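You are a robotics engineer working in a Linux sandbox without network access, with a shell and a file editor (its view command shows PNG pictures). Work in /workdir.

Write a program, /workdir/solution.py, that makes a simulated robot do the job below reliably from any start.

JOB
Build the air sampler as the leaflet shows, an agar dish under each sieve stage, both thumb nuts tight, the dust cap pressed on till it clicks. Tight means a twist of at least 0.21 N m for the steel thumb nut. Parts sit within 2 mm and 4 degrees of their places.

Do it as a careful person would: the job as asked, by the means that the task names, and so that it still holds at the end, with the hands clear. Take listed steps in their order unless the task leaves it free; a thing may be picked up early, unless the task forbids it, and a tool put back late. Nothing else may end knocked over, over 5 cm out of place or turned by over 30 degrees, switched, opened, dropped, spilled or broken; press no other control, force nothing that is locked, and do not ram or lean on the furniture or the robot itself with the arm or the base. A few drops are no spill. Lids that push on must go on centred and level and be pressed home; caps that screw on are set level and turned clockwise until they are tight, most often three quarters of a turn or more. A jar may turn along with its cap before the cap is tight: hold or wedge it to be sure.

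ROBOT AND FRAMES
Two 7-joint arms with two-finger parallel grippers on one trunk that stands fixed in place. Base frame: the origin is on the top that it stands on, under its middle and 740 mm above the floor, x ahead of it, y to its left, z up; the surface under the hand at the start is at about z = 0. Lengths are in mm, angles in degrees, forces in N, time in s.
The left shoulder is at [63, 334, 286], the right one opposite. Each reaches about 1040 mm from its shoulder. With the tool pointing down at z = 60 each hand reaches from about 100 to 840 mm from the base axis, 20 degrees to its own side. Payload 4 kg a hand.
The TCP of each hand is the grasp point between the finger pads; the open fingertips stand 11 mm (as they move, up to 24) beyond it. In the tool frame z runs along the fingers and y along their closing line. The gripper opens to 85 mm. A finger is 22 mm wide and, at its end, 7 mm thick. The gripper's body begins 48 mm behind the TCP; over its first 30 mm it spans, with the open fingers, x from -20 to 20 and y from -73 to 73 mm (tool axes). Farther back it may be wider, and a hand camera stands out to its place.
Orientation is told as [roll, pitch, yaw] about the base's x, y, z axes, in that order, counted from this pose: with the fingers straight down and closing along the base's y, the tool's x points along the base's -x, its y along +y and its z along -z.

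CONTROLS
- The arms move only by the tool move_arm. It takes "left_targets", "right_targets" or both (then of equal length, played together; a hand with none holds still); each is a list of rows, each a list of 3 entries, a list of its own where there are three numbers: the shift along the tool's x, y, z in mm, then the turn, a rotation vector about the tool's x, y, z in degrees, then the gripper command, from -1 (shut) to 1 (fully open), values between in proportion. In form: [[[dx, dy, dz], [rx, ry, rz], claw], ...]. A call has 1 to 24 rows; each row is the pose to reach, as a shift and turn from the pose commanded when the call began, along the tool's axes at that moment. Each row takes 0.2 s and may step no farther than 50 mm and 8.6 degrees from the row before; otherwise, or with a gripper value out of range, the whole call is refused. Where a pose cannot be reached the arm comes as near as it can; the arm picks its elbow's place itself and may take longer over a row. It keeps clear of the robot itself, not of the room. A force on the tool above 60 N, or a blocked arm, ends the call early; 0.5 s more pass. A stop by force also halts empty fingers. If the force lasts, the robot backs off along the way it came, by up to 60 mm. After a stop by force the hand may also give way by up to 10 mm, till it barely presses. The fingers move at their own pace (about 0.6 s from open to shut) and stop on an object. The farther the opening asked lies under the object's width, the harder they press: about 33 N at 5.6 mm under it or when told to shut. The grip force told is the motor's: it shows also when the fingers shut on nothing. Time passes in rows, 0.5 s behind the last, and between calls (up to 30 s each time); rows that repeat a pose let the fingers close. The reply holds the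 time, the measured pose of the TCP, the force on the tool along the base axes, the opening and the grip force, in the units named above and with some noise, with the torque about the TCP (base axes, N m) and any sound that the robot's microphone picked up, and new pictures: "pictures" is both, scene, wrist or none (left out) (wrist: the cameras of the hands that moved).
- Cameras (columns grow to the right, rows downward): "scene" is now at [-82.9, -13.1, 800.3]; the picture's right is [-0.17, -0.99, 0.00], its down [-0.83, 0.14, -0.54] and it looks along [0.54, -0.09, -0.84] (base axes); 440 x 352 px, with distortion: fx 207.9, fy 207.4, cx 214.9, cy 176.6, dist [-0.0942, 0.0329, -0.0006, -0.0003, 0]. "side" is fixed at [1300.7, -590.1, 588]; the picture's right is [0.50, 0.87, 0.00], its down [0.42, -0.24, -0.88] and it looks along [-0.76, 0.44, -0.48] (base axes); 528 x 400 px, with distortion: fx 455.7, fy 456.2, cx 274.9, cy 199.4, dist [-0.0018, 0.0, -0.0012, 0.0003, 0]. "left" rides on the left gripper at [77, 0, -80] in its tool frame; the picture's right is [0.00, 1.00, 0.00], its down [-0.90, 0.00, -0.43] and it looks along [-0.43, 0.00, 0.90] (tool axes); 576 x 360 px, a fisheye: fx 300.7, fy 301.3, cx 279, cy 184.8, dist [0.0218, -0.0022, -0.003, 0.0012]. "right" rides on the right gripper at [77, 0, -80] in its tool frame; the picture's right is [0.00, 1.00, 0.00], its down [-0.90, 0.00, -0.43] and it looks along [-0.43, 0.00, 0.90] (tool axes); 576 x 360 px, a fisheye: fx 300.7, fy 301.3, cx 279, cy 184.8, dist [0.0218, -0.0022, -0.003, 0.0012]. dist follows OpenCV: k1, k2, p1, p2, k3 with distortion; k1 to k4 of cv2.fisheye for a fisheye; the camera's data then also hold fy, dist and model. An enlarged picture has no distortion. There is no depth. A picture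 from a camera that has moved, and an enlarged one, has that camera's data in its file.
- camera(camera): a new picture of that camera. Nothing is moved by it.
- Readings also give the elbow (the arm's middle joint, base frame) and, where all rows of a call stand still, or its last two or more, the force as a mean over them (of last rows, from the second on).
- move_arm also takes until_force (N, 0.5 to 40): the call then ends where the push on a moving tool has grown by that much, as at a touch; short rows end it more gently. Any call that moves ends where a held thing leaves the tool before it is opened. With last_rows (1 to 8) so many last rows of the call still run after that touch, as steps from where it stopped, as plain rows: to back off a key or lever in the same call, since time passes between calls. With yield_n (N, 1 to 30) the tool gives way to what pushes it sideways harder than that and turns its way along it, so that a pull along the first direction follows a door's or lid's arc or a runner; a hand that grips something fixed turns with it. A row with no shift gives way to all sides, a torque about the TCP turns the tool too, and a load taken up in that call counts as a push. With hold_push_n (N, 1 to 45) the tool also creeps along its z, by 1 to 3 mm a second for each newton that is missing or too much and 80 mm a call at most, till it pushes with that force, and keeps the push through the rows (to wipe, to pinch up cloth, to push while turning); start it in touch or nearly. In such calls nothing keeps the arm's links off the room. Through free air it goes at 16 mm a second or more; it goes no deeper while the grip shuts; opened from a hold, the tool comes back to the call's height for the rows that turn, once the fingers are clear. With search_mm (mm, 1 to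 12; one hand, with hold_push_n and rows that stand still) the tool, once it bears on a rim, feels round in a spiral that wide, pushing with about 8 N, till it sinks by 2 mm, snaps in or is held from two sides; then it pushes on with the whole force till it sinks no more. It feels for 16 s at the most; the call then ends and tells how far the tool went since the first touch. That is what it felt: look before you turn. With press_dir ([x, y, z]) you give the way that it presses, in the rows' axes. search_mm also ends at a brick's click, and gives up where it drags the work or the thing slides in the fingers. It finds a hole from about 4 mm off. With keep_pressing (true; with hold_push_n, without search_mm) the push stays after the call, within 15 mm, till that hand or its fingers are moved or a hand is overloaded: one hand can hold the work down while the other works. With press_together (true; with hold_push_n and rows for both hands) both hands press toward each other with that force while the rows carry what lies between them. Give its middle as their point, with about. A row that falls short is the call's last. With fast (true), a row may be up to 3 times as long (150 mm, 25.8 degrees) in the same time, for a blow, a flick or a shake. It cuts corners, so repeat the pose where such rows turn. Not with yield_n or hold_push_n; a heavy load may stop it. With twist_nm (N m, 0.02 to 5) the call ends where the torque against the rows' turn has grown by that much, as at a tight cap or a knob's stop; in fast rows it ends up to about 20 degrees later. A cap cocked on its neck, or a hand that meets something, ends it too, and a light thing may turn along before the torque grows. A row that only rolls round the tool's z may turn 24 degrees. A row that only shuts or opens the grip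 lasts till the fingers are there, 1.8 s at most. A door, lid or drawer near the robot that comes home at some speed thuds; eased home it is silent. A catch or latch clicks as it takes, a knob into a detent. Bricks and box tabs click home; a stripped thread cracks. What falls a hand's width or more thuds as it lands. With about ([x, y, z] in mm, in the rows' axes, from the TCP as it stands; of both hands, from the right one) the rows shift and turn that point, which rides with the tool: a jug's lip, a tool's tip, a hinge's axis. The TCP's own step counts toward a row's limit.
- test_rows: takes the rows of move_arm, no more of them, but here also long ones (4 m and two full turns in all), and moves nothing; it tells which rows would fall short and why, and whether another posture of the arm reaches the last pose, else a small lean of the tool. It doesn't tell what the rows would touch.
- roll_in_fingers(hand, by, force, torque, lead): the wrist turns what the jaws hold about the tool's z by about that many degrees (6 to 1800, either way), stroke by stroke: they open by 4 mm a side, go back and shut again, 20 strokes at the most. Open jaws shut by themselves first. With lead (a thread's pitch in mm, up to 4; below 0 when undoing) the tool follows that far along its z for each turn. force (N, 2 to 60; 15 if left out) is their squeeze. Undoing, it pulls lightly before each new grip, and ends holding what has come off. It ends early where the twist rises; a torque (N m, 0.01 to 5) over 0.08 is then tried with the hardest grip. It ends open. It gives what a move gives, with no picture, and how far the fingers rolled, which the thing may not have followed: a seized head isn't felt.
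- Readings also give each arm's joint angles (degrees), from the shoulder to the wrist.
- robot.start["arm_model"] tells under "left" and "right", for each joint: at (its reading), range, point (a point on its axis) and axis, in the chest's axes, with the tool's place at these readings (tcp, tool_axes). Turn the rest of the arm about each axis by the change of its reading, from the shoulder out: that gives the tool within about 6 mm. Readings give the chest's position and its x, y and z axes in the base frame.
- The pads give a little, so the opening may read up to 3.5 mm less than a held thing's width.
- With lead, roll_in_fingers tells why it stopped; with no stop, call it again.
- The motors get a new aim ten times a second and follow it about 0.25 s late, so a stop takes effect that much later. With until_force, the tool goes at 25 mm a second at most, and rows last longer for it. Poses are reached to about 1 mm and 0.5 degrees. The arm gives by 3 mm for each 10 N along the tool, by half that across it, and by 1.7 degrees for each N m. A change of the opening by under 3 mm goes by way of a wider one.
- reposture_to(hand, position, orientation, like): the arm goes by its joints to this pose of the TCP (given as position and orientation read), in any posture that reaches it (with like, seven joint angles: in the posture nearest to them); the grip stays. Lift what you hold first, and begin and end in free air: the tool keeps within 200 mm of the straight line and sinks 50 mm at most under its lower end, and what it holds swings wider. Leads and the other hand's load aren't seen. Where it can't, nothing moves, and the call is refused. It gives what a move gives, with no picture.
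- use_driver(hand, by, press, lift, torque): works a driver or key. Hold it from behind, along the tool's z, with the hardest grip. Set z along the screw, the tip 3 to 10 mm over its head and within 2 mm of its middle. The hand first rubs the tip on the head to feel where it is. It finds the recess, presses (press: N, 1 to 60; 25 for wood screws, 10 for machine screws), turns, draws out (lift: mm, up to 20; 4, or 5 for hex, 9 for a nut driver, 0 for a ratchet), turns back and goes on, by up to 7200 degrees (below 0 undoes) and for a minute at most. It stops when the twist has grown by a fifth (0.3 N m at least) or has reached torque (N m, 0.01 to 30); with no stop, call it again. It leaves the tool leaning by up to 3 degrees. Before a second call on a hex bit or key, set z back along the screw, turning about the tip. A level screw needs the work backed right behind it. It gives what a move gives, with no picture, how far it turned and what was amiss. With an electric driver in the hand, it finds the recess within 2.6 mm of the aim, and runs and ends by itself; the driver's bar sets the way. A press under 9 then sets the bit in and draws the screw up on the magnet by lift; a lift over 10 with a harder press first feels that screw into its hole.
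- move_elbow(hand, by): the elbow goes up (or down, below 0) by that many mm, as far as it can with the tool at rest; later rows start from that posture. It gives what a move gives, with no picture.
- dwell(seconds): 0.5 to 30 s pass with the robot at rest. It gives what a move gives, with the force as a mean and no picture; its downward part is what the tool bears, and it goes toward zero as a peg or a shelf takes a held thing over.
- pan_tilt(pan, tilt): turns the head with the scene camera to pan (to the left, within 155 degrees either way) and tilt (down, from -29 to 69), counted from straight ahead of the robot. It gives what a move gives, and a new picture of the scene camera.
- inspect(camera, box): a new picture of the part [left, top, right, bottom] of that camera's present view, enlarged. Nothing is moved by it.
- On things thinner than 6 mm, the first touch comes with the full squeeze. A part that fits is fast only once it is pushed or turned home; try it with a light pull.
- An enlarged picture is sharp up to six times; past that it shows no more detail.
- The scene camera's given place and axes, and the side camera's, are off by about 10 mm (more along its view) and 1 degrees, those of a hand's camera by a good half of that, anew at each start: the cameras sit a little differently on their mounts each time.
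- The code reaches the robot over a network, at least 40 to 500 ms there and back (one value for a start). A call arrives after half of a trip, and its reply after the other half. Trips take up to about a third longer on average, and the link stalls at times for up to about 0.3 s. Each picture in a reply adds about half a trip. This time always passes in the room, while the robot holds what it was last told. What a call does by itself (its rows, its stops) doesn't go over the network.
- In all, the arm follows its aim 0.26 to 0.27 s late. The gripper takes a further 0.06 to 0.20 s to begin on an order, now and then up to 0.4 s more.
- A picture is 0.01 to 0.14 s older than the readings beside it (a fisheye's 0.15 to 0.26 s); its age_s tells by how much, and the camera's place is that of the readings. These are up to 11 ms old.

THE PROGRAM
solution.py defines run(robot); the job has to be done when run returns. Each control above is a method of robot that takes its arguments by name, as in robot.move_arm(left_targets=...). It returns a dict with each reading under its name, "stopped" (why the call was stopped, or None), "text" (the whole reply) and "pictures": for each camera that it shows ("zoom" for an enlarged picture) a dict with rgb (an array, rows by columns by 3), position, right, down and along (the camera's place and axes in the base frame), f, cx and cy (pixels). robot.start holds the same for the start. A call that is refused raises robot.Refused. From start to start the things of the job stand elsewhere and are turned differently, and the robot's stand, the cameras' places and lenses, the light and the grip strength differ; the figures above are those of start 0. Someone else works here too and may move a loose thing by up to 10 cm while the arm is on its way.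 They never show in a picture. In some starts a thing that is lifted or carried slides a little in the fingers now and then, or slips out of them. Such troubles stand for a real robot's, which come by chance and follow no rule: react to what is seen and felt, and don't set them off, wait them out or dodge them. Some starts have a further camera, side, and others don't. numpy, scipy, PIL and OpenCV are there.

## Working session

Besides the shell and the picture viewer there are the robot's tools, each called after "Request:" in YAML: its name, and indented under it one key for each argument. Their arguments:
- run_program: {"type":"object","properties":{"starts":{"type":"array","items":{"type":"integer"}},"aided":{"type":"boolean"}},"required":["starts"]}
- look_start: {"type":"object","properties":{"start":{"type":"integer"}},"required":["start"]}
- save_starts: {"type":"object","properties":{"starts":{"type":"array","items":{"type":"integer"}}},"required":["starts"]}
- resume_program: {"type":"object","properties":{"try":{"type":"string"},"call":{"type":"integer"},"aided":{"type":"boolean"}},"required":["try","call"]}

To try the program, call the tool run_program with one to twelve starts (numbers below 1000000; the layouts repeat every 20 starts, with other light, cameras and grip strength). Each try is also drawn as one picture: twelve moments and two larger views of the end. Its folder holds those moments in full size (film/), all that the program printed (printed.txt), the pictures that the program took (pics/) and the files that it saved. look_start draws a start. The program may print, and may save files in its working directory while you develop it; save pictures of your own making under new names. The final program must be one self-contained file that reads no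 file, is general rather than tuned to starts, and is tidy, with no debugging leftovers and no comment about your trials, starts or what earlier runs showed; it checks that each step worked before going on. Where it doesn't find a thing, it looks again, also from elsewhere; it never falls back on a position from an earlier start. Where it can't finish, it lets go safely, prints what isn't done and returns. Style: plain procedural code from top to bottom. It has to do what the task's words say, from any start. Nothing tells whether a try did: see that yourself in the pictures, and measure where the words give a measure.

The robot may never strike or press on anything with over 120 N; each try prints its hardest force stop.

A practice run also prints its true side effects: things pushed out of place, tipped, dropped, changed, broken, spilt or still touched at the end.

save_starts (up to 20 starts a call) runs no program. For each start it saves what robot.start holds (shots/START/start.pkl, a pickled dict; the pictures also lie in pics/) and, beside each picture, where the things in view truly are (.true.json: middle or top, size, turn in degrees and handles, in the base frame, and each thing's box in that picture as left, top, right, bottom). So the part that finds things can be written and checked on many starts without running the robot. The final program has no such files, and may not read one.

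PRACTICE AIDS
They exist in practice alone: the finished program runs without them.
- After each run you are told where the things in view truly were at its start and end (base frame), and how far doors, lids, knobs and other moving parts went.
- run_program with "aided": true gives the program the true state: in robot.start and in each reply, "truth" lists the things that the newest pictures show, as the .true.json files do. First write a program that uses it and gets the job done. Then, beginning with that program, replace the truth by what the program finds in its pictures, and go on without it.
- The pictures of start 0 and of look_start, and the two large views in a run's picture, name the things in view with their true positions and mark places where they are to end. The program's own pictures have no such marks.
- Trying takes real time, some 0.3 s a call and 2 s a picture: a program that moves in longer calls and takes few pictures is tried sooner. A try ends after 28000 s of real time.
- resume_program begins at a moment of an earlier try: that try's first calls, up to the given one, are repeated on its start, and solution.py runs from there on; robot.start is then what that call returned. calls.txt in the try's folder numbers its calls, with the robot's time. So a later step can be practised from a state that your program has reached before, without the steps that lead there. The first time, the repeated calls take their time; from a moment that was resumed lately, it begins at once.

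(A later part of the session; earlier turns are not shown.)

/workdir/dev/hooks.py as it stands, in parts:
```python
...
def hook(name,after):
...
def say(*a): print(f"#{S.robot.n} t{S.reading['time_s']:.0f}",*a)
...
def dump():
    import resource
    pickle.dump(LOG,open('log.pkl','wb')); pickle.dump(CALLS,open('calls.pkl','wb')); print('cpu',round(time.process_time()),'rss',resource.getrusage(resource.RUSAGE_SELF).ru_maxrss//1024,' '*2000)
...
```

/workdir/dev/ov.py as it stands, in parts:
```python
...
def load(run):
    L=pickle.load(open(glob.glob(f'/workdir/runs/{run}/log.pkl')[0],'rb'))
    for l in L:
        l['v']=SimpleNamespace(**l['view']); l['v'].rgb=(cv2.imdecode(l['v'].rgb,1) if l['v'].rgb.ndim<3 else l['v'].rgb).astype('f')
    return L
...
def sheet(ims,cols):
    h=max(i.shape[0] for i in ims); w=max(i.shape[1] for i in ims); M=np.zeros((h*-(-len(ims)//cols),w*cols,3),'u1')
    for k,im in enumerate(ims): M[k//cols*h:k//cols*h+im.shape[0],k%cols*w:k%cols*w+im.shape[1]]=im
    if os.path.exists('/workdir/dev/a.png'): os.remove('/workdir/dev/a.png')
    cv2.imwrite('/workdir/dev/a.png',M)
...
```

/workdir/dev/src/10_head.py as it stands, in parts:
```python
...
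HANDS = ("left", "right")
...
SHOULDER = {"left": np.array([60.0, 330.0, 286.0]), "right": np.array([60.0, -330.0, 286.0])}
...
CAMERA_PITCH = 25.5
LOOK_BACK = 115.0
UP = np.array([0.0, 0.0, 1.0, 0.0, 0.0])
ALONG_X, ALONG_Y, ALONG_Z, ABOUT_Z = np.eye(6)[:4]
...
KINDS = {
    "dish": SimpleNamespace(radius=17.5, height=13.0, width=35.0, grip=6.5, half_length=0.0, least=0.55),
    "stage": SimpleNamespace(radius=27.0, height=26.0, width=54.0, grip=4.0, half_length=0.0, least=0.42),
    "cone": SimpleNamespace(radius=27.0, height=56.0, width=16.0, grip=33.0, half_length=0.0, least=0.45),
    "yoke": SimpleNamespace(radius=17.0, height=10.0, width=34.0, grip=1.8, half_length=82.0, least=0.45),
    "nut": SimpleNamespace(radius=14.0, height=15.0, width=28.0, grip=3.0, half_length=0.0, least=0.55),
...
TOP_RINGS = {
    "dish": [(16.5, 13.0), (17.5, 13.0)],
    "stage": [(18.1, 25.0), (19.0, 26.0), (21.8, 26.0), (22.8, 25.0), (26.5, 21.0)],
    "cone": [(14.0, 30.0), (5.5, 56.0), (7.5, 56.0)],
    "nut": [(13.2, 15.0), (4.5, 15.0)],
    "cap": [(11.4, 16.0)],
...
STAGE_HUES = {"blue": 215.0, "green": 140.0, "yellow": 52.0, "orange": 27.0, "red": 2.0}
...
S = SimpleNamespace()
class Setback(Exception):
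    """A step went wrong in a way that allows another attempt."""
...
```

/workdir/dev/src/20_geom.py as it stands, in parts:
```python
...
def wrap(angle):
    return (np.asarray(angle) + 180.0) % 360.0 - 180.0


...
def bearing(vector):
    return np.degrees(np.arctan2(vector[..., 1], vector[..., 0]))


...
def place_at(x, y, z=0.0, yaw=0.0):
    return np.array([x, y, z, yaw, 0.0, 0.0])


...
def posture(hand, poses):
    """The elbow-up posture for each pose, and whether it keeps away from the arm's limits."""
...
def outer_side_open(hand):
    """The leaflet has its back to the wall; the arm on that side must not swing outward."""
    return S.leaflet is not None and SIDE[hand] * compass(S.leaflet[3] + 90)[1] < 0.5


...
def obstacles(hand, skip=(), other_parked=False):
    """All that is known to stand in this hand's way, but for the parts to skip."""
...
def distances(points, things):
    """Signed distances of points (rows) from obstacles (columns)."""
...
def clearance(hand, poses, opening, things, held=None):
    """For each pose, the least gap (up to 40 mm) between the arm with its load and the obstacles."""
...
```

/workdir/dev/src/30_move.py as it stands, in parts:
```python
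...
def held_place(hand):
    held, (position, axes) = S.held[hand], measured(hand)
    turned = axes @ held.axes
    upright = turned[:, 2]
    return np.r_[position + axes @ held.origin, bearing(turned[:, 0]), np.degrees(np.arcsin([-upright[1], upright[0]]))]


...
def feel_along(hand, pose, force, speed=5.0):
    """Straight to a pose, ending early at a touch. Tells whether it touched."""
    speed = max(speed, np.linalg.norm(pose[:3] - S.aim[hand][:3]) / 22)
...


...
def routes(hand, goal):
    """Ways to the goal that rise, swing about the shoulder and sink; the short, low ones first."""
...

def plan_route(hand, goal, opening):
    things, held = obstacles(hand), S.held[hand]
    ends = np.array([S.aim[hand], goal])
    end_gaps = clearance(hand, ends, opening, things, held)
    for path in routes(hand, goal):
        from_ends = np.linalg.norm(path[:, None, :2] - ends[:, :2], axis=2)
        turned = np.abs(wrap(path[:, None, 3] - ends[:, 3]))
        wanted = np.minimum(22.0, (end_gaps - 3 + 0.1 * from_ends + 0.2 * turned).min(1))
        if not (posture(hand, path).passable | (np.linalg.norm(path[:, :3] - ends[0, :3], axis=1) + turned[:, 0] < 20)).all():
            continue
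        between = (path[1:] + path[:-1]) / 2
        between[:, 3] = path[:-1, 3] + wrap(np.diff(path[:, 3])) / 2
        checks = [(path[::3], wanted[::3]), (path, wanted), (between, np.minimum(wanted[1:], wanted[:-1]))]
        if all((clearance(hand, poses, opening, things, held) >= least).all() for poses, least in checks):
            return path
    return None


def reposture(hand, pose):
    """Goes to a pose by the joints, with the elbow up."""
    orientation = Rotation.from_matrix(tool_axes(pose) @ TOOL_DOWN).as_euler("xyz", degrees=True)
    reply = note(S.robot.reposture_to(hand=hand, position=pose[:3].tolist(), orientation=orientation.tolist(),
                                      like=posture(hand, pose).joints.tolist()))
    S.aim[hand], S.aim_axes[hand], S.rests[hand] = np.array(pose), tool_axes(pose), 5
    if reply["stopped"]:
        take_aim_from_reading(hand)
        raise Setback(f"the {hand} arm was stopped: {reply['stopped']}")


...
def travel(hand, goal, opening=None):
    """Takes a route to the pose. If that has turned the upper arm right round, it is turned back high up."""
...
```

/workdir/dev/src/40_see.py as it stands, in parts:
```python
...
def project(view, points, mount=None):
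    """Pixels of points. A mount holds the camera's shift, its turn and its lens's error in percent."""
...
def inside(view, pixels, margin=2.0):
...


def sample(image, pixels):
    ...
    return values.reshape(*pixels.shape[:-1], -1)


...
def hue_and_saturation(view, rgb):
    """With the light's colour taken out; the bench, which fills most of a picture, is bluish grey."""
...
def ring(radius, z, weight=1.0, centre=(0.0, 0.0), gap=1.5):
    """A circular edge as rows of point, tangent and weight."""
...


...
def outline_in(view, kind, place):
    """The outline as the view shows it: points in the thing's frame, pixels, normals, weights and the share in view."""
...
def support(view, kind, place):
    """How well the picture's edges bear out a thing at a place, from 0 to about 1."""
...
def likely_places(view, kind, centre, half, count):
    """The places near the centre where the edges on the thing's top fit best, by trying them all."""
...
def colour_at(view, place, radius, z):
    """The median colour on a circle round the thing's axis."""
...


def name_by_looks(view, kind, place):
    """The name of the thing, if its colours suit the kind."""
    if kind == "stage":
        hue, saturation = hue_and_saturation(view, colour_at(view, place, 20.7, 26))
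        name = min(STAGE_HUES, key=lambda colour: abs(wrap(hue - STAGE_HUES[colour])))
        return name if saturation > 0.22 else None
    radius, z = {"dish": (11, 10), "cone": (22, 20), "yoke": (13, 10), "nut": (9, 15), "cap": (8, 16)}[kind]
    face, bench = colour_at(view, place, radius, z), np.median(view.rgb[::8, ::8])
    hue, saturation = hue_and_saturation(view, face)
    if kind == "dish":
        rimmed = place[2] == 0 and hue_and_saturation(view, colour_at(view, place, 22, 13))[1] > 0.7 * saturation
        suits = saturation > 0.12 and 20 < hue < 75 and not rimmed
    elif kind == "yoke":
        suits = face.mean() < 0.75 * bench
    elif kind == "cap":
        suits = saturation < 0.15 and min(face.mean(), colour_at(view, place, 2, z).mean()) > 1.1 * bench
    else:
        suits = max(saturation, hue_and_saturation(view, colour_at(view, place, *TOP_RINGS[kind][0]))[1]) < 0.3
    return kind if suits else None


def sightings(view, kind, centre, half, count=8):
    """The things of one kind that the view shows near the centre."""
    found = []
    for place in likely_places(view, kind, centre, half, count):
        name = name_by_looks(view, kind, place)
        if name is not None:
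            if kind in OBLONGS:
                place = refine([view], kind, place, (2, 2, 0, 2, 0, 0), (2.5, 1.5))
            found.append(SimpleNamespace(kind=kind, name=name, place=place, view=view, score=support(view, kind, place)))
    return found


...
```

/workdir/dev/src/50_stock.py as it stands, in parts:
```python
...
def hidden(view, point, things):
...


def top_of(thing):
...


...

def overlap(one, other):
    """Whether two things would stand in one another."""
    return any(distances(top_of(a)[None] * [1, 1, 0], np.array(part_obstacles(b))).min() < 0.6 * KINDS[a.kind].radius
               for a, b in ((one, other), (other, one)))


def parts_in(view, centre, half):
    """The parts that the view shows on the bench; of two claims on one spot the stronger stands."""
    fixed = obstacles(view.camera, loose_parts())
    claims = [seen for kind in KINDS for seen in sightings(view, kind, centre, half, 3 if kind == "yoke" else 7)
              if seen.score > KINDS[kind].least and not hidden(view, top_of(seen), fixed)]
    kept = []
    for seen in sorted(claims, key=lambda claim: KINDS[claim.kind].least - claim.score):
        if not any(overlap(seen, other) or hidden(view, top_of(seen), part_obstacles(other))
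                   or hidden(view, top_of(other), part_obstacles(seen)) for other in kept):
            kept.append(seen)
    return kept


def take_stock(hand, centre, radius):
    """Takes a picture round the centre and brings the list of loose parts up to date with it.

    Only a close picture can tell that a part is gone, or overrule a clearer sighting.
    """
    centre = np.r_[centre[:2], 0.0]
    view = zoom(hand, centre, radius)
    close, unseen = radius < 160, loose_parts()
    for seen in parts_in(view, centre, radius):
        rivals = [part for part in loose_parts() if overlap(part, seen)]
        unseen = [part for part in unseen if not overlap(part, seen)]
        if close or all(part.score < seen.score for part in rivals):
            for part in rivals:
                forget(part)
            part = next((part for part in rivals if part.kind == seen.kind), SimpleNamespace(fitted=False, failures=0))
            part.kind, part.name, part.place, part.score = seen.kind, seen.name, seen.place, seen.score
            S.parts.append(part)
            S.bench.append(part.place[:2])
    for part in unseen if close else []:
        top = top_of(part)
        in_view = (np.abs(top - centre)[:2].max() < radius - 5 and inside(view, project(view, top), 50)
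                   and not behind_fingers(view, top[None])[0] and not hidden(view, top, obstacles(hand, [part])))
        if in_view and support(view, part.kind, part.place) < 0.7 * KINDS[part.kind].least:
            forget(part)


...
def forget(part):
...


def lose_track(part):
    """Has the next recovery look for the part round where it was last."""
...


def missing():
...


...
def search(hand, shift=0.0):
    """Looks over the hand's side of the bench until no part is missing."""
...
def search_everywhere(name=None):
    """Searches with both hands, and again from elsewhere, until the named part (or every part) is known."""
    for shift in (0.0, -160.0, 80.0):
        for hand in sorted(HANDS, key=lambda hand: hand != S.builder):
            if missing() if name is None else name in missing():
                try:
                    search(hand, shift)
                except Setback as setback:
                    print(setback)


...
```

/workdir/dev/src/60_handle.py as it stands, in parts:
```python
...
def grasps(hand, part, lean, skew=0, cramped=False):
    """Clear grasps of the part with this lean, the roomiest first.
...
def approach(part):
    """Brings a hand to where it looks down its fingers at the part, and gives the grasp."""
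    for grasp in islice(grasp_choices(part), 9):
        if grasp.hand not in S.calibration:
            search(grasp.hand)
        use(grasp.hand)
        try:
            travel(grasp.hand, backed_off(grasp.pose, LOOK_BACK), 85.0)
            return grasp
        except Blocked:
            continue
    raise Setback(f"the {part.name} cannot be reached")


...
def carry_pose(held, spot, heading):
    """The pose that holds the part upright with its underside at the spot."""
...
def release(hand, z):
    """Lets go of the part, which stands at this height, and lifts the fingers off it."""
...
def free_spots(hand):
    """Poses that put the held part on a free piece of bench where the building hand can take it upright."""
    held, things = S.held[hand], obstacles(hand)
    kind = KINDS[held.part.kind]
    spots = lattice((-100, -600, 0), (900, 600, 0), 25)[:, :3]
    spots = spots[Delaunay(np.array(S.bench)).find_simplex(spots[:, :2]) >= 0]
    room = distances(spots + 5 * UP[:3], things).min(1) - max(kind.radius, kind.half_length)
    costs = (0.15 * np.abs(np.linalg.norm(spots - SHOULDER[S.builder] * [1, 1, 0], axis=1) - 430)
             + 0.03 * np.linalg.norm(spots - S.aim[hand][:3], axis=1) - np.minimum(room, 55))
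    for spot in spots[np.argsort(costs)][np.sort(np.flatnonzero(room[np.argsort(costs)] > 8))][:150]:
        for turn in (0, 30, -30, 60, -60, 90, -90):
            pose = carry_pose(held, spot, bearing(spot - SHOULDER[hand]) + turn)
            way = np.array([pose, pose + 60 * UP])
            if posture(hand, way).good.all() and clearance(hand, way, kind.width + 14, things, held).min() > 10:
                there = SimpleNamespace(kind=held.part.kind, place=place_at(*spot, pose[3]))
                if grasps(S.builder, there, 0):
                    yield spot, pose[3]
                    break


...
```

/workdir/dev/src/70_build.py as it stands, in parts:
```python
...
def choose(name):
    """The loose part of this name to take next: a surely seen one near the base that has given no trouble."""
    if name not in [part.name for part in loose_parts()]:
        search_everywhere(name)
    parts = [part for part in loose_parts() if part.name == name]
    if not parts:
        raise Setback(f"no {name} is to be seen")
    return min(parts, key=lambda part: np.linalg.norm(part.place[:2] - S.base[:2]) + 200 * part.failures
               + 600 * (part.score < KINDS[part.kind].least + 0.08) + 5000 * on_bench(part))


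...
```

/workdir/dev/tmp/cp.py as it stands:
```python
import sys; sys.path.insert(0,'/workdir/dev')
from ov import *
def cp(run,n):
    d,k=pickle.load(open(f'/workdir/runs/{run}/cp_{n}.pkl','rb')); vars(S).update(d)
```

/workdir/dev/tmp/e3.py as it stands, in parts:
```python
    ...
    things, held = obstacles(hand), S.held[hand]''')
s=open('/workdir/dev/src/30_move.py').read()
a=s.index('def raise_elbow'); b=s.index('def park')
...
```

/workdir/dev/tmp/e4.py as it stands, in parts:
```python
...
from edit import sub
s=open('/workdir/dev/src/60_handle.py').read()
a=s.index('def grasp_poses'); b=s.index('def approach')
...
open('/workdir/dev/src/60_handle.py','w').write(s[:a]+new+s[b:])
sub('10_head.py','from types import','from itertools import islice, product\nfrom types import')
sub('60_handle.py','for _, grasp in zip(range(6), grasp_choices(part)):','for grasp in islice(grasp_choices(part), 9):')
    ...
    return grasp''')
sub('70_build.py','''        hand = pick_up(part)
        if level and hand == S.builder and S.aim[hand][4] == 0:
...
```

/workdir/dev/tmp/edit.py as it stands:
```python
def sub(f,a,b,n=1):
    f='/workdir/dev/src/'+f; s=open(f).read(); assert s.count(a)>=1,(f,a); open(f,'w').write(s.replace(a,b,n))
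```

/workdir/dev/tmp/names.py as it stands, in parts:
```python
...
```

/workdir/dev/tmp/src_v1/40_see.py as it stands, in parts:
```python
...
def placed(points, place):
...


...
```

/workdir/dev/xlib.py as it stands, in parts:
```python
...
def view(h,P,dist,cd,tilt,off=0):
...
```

View /workdir/dev/a.png

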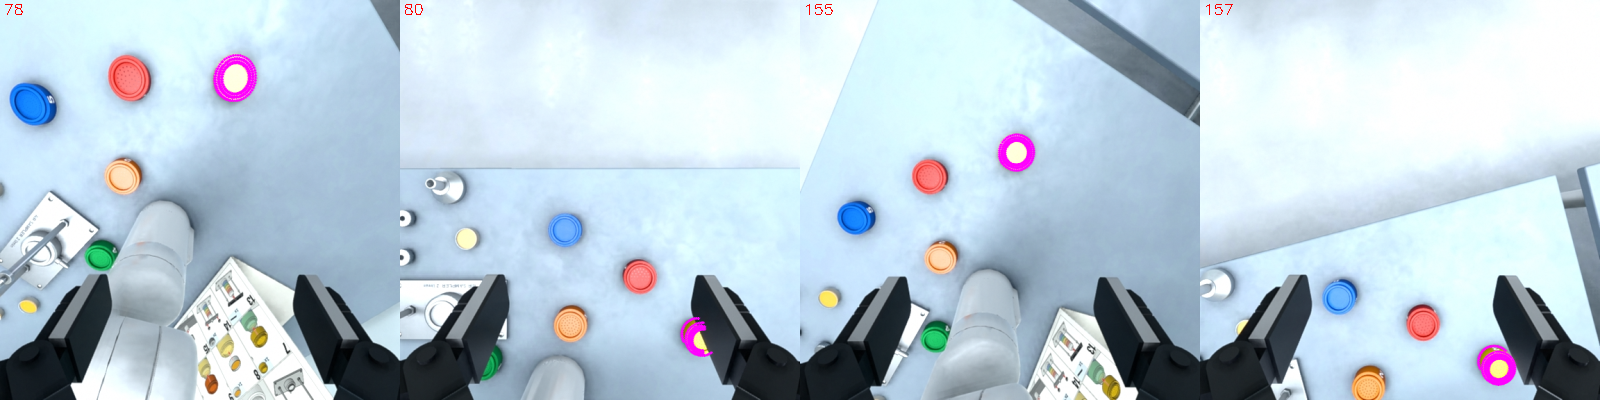

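```bash
cd /workdir/dev/tmp; cat > q14.py <<'EOF'
from cp import *
from collections import defaultdict
D=defaultdict(list)
for r in sorted(glob.glob('runs/018_*')+glob.glob('runs/017_*')+glob.glob('runs/015_*')+glob.glob('runs/025_*')):
    if not os.path.exists(r+'/log.pkl'): continue
    L=pickle.load(open(r+'/log.pkl','rb')); k=0
    for l in L:
        if l['why']!='take_stock' or (l['radius']<160 and k>12): continue
        k+=1; v=SimpleNamespace(**l['view']); v.rgb=cv2.imdecode(v.rgb,1).astype('f'); S.mount[v.camera]=l['mount']
        for t in l['truth']:
            c=np.array(t['centre']); n=t['name']; kind='stage' if 'sieve' in n else n.split()[-1]
            if kind not in ('stage','dish','cone','cap','yoke','nut') or t.get('tilt',0)>3 or abs(c[2]-KINDS[kind].height/2)>1.5: continue
            p=place_at(*c[:2],yaw=t['yaw'])
            if not inside(v,project(v,p[:3]),20) or support(v,kind,p)<0.33 or outline_in(v,kind,p).share<0.9: continue
            nm=n.split()[0] if kind=='stage' else kind
            rad={'stage':(20.7,26),'dish':(11,10),'cone':(22,20),'yoke':(13,10),'nut':(9,15),'cap':(8,16)}[kind]
            f=colour_at(v,p,*rad); h,s=hue_and_saturation(v,f); h2,s2=hue_and_saturation(v,colour_at(v,p,20.7,26))
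            D[nm].append((float(s),float(h),name_by_looks(v,kind,p)==nm,r[5:],l['n'],f.round().tolist(),np.median(v.rgb[::8,::8].reshape(-1,3),0).tolist(),float(s2),float(h2)))
pickle.dump(dict(D),open('dev/tmp/col.pkl','wb'))
for nm,R in D.items():
    s=np.array([x[0] for x in R]); h=np.array([x[1] for x in R]); h=h if nm!='red' else wrap(h); bad=[x for x in R if not x[2]]
    print(nm,len(R),'sat',np.percentile(s,[0,1,50,99,100]),'hue',np.percentile(h,[0,1,50,99,100]).round(),'bad',len(bad))
    for x in bad[::max(1,len(bad)//3)][:3]: print('    ',round(x[0],2),round(x[1]),*x[3:7])
EOF
time python3 q14.py
```

```text
orange 129 sat [0.3  0.32 0.62 0.96 0.97] hue [15. 16. 23. 32. 33.] bad 0
red 140 sat [0.5  0.52 0.73 0.91 0.91] hue [-1. -0.  3.  7.  7.] bad 0
yoke 92 sat [0.03 0.04 0.23 0.51 0.53] hue [215. 217. 225. 267. 283.] bad 0
nut 274 sat [0.   0.   0.02 0.08 0.1 ] hue [  1.  23. 192. 274. 350.] bad 0
dish 728 sat [0.05 0.2  0.64 0.88 0.93] hue [31. 32. 39. 58. 69.] bad 6
     0.22 57 018_start53 80 [255.0, 255.0, 200.0] [213.0, 234.0, 253.0]
     0.15 62 018_start53 132 [255.0, 255.0, 217.0] [188.0, 203.0, 215.0]
     0.14 49 018_start53 150 [255.0, 255.0, 220.0] [172.0, 194.0, 212.0]
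blue 149 sat [0.51 0.53 0.81 0.94 0.95] hue [208. 209. 215. 220. 221.] bad 0
yellow 106 sat [0.23 0.24 0.62 0.94 0.95] hue [43. 44. 49. 61. 72.] bad 0
green 136 sat [0.55 0.64 0.78 0.86 0.87] hue [140. 140. 143. 146. 148.] bad 0
cap 186 sat [0.   0.   0.02 0.06 0.08] hue [ 28.  29. 110. 234. 358.] bad 1
     0.0 37 018_start53 152 [255.0, 255.0, 255.0] [212.0, 234.0, 252.0]
cone 141 sat [0.01 0.01 0.09 0.18 0.18] hue [173. 180. 201. 219. 222.] bad 0
real	0m44.642s
user	0m44.008s
sys	0m0.728s
```

```bash
cd /workdir/dev/tmp; cat > q15.py <<'EOF'
from cp import *
cp('018_start53',165); L=load('018_start53'); c=np.array([143.,-567,0]); ims=[]
for l in L:
    if l['n'] in (78,155,157):
        v=l['v']; px=project(v,c+[0,0,20]).astype(int); P=likely_places(v,'stage',c,20,1)
        print(l['n'],P,support(v,'stage',place_at(*c[:2])),[(support(v,'stage',p),colour_at(v,p,20.7,26),hue_and_saturation(v,colour_at(v,p,20.7,26))) for p in P])
        ims.append(cv2.resize(v.rgb[max(px[1]-45,0):px[1]+45,px[0]-45:px[0]+45,::-1].astype('u1'),(360,360),interpolation=cv2.INTER_CUBIC))
sheet(ims,3)
EOF
python3 q15.py
```

```text
78 [array([ 144.5, -566. ,    0. ,    0. ,    0. ,    0. ])] 0.6072481140196506 [(np.float64(0.6052048510445085), array([255.  , 255.  , 210.27], dtype=float32), (array(52.54, dtype=float32), np.float32(0.17542893)))]
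155 [array([ 145. , -566.5,    0. ,    0. ,    0. ,    0. ])] 0.49593916043348735 [(np.float64(0.5079788441352299), array([255.  , 255.  , 201.74], dtype=float32), (array(53.19, dtype=float32), np.float32(0.20888098)))]
157 [array([ 144.5, -567. ,    0. ,    0. ,    0. ,    0. ])] 0.6293855085055782 [(np.float64(0.6120736101190343), array([255.  , 255.  , 138.83], dtype=float32), (array(58.73, dtype=float32), np.float32(0.44711494)))]
```

View /workdir/dev/a.png

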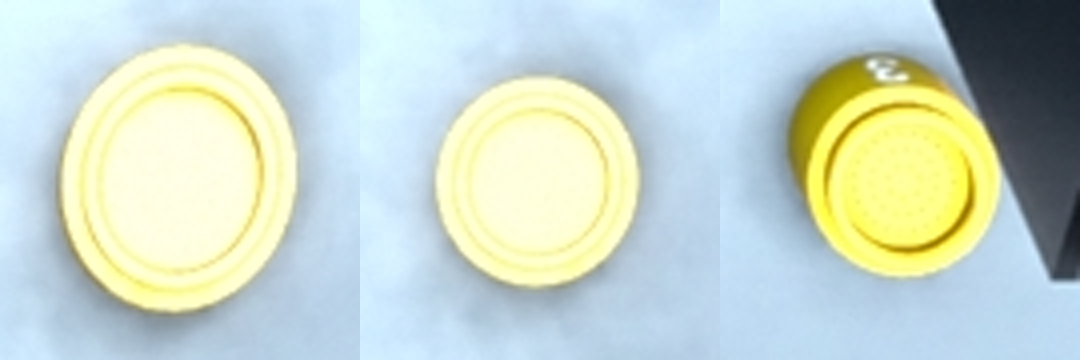

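```bash
cd /workdir/dev; cat > tmp/e5.py <<'EOF'
import sys; sys.path.insert(0,'/workdir/dev/tmp')
from edit import sub
s=open('/workdir/dev/src/40_see.py').read()
a=s.index('def name_by_looks'); b=s.index('def sightings')
new='''def richest_tint(view, place, radii, z):
    """The hue and saturation of the most coloured quarter of these circles, which glare has bleached least."""
    colours = sample(view.rgb, project(view, placed(np.vstack([ring(radius, z)[:, :3] for radius in radii]), place)))
    saturation = hue_and_saturation(view, colours)[1]
    return hue_and_saturation(view, np.median(colours[saturation >= np.percentile(saturation, 75)], axis=0))


def name_by_looks(view, kind, place):
    """The name of the thing, if its colours suit the kind."""
    radius, z = {"stage": (20.7, 26), "dish": (11, 10), "cone": (22, 20), "yoke": (13, 10), "nut": (9, 15), "cap": (8, 16)}[kind]
    face, bench = colour_at(view, place, radius, z), np.median(view.rgb[::8, ::8])
    saturation = hue_and_saturation(view, face)[1]
    coloured = saturation > 0.22 or face.max() > 240
    if kind == "stage":
        hue, richness = richest_tint(view, place, (18, 19.5, 21, 22.5, 24), 23)
        name = min(STAGE_HUES, key=lambda colour: abs(wrap(hue - STAGE_HUES[colour])))
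        return name if coloured and richness > (0.3 if name == "blue" else 0.16) else None
    if kind == "dish":
        hue, richness = richest_tint(view, place, (8, 11, 13.5, 15.5), 10)
        rim_hue, rim_saturation = hue_and_saturation(view, colour_at(view, place, 22, 13))
        rimmed = place[2] == 0 and abs(wrap(rim_hue - 30)) < 50 and rim_saturation > 0.5 * saturation
        suits = coloured and richness > 0.1 and 20 < hue < 75 and not rimmed
    elif kind == "yoke":
        suits = face.mean() < 0.75 * bench
    elif kind == "cap":
        suits = saturation < 0.15 and min(face.mean(), colour_at(view, place, 2, z).mean()) > min(1.1 * bench, 245)
    else:
        suits = max(saturation, hue_and_saturation(view, colour_at(view, place, *TOP_RINGS[kind][0]))[1]) < 0.3
    return kind if suits else None


'''
open('/workdir/dev/src/40_see.py','w').write(s[:a]+new+s[b:])
sub('50_stock.py','''if seen.score > KINDS[kind].least and not hidden(view, top_of(seen), fixed)]''',
'''if seen.score > KINDS[kind].least and not hidden(view, top_of(seen), fixed)
              and distances(top_of(seen)[None], fixed).min() > 0.3 * KINDS[kind].radius]''')
sub('50_stock.py','if part.kind == seen.kind), SimpleNamespace','if part.name == seen.name), SimpleNamespace')
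s=open('/workdir/dev/src/30_move.py').read()
a=s.index('def plan_route'); b=s.index('def reposture')
new='''def plan_route(hand, goal, opening):
    """The best route with ample room, else a tight one in shorter rows, else None. Near its ends it may have less room."""
    things, held = obstacles(hand), S.held[hand]
    ends = np.array([S.aim[hand], goal])
    end_gaps = clearance(hand, ends, opening, things, held)
    for room, path in product((AMPLE_ROOM, TIGHT_ROOM), routes(hand, goal)):
        fine = np.repeat(path, 2, axis=0)[:-1]
        fine[1::2] += np.c_[np.diff(path[:, :3], axis=0), wrap(np.diff(path[:, 3:], axis=0))] / 2
        from_ends = np.linalg.norm(fine[:, None, :2] - ends[:, :2], axis=2)
        turned = np.abs(wrap(fine[:, None, 3] - ends[:, 3]))
        wanted = np.minimum(room, (end_gaps - 3 + (0.1 * from_ends + 0.2 * turned) * room / AMPLE_ROOM).min(1))
        leaving = np.linalg.norm(fine[:, :3] - ends[0, :3], axis=1) + turned[:, 0] < 20
        if (posture(hand, fine).passable | leaving).all() and all(
                (clearance(hand, fine[rows], opening, things, held) >= wanted[rows]).all()
                for rows in (slice(0, None, 6), slice(None))):
            return path if room == AMPLE_ROOM else fine
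    return None


'''
open('/workdir/dev/src/30_move.py','w').write(s[:a]+new+s[b:])
sub('10_head.py','LOOK_BACK = 115.0','LOOK_BACK = 115.0\nAMPLE_ROOM, TIGHT_ROOM = 22.0, 8.0')
s=open('/workdir/dev/src/60_handle.py').read()
a=s.index('    for spot in spots[np.argsort(costs)]'); 
new='''    offered = []
    for spot in spots[np.argsort(costs)][room[np.argsort(costs)] > 8][:150]:
        if any(np.linalg.norm(spot - other) < 60 for other in offered):
            continue
        for turn in (0, 30, -30, 60, -60, 90, -90):
            pose = carry_pose(held, spot, bearing(spot - SHOULDER[hand]) + turn)
            way = np.array([pose, pose + 60 * UP])
            there = SimpleNamespace(kind=held.part.kind, place=place_at(*spot, pose[3]))
            if (posture(hand, way).good.all() and clearance(hand, way, kind.width + 14, things, held).min() > 10
                    and grasps(S.builder, there, 0)):
                offered.append(spot)
                yield spot, pose[3]
                break


def set_aside(hand):
    """Puts the held part down on a free piece of bench or, with no way to one, on what is right below it."""
    for spot, heading in islice(free_spots(hand), 5):
        try:
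            travel(hand, carry_pose(S.held[hand], spot + 16 * UP[:3], heading))
        except Blocked:
            continue
        feel_along(hand, carry_pose(S.held[hand], spot - 8 * UP[:3], heading), 3.0, 2.0)
        release(hand, 0.0)
        return
    part = S.held[hand].part
    feel_along(hand, S.aim[hand] - (held_place(hand)[2] + 8) * UP, 3.0, 2.0)
    release(hand, held_place(hand)[2])
    lose_track(part)
    raise Setback(f"there is no free spot for the {part.name}")


'''
open('/workdir/dev/src/60_handle.py','w').write(s[:a]+new)
EOF
python3 tmp/e5.py; ./build.sh t_5.py; cd tmp; python3 q14.py | grep -E "bad [1-9]|^  "; cat > q16.py <<'EOF'
from cp import *
cp('018_start58',334); hand='right'; t=time.time()
for spot,h in islice(free_spots(hand),5):
    p=plan_route(hand,carry_pose(S.held[hand],spot+16*UP[:3],h),28); print(spot,None if p is None else len(p),round(time.time()-t))
L=load('018_start53'); cp('018_start53',165)
for l in L:
    if l['why']=='take_stock' and l['n']<=165:
        S.mount[l['v'].camera]=l['mount']; T=[t for k in L for t in k['truth']]
        F=parts_in(l['v'],l['target'],l['radius'])
        bad=[(p.name,*p.place[:2].round().tolist(),round(float(p.score),2)) for p in F if min(np.linalg.norm(np.array(t['centre'][:2])-p.place[:2]) for t in T if p.name in t['name'])>12]
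        if bad or any(p.name=='yellow' for p in F): print(l['n'],len(F),bad,[p.name for p in F if p.name=='yellow'])
EOF
time python3 q16.py
```

```text
1745 dev/sol.py
dish 728 sat [0.05 0.2  0.64 0.88 0.93] hue [31. 32. 39. 58. 69.] bad 2
     0.22 69 018_start41 30 [154.0, 150.0, 111.0] [134.0, 137.0, 136.0]
     0.05 41 018_start53 114 [255.0, 255.0, 242.0] [185.0, 210.0, 232.0]
[325.   0.   0.] 51 2
[375.  50.   0.] 51 4
[325. -75.   0.] 57 6
[300.  75.   0.] 47 7
[350. 250.   0.] 49 9
78 4 [] ['yellow']
95 4 [('blue', -406.0, -322.0, 0.43)] []
155 4 [] ['yellow']
real	2m51.352s
user	2m46.559s
sys	0m8.999s
```

```bash
cd /workdir/dev; cat > tmp/e6.py <<'EOF'
import sys; sys.path.insert(0,'/workdir/dev/tmp')
from edit import sub
sub('50_stock.py','''            S.bench.append(part.place[:2])''','''            if not doubtful(part):
                S.bench.append(part.place[:2])''')
sub('50_stock.py','''def overlap(one''','''def doubtful(part):
    return part.score < KINDS[part.kind].least + 0.08


def overlap(one''')
sub('70_build.py','600 * (part.score < KINDS[part.kind].least + 0.08)','600 * doubtful(part)')
sub('60_handle.py','''    raise Setback(f"the {part.name} cannot be reached")''','''    if doubtful(part):
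        forget(part)
    raise Setback(f"the {part.name} cannot be reached")''')
sub('50_stock.py','''    for shift in (0.0, -160.0, 80.0):
        for hand in sorted(HANDS, key=lambda hand: hand != S.builder):
            if missing() if name is None else name in missing():
                try:
                    search(hand, shift)
                except Setback as setback:
                    print(setback)
''','''    rounds = product((0.0, -160.0, 80.0), sorted(HANDS, key=lambda hand: hand != S.builder))
    for shift, hand in sorted(rounds, key=lambda turn: not outer_side_open(turn[1])):
        if missing() if name is None else name in missing():
            try:
                search(hand, shift)
            except Setback as setback:
                print(setback)
''')
EOF
python3 tmp/e6.py; cat >> hooks.py <<'EOF'
hook('reposture',lambda o,h,p:S.base is not None and say('UNFLIP',h,p.round(),S.reading[h+'_joint angles']))
_tighten=tighten
def tighten(h,p):
    o=_tighten(h,p); S.robot.camera(camera=h); t=[t for t in S.robot.truth if 'nut' in t['name'] and np.linalg.norm(np.array(t['centre'][:2])-p[:2])<10]
    say('nutyaw',t and t[0]['yaw']); return o
EOF
./build.sh t_5.py; python3 tmp/names.py
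```

```text
1752 dev/sol.py
undefined set()
unused {'run'}
```

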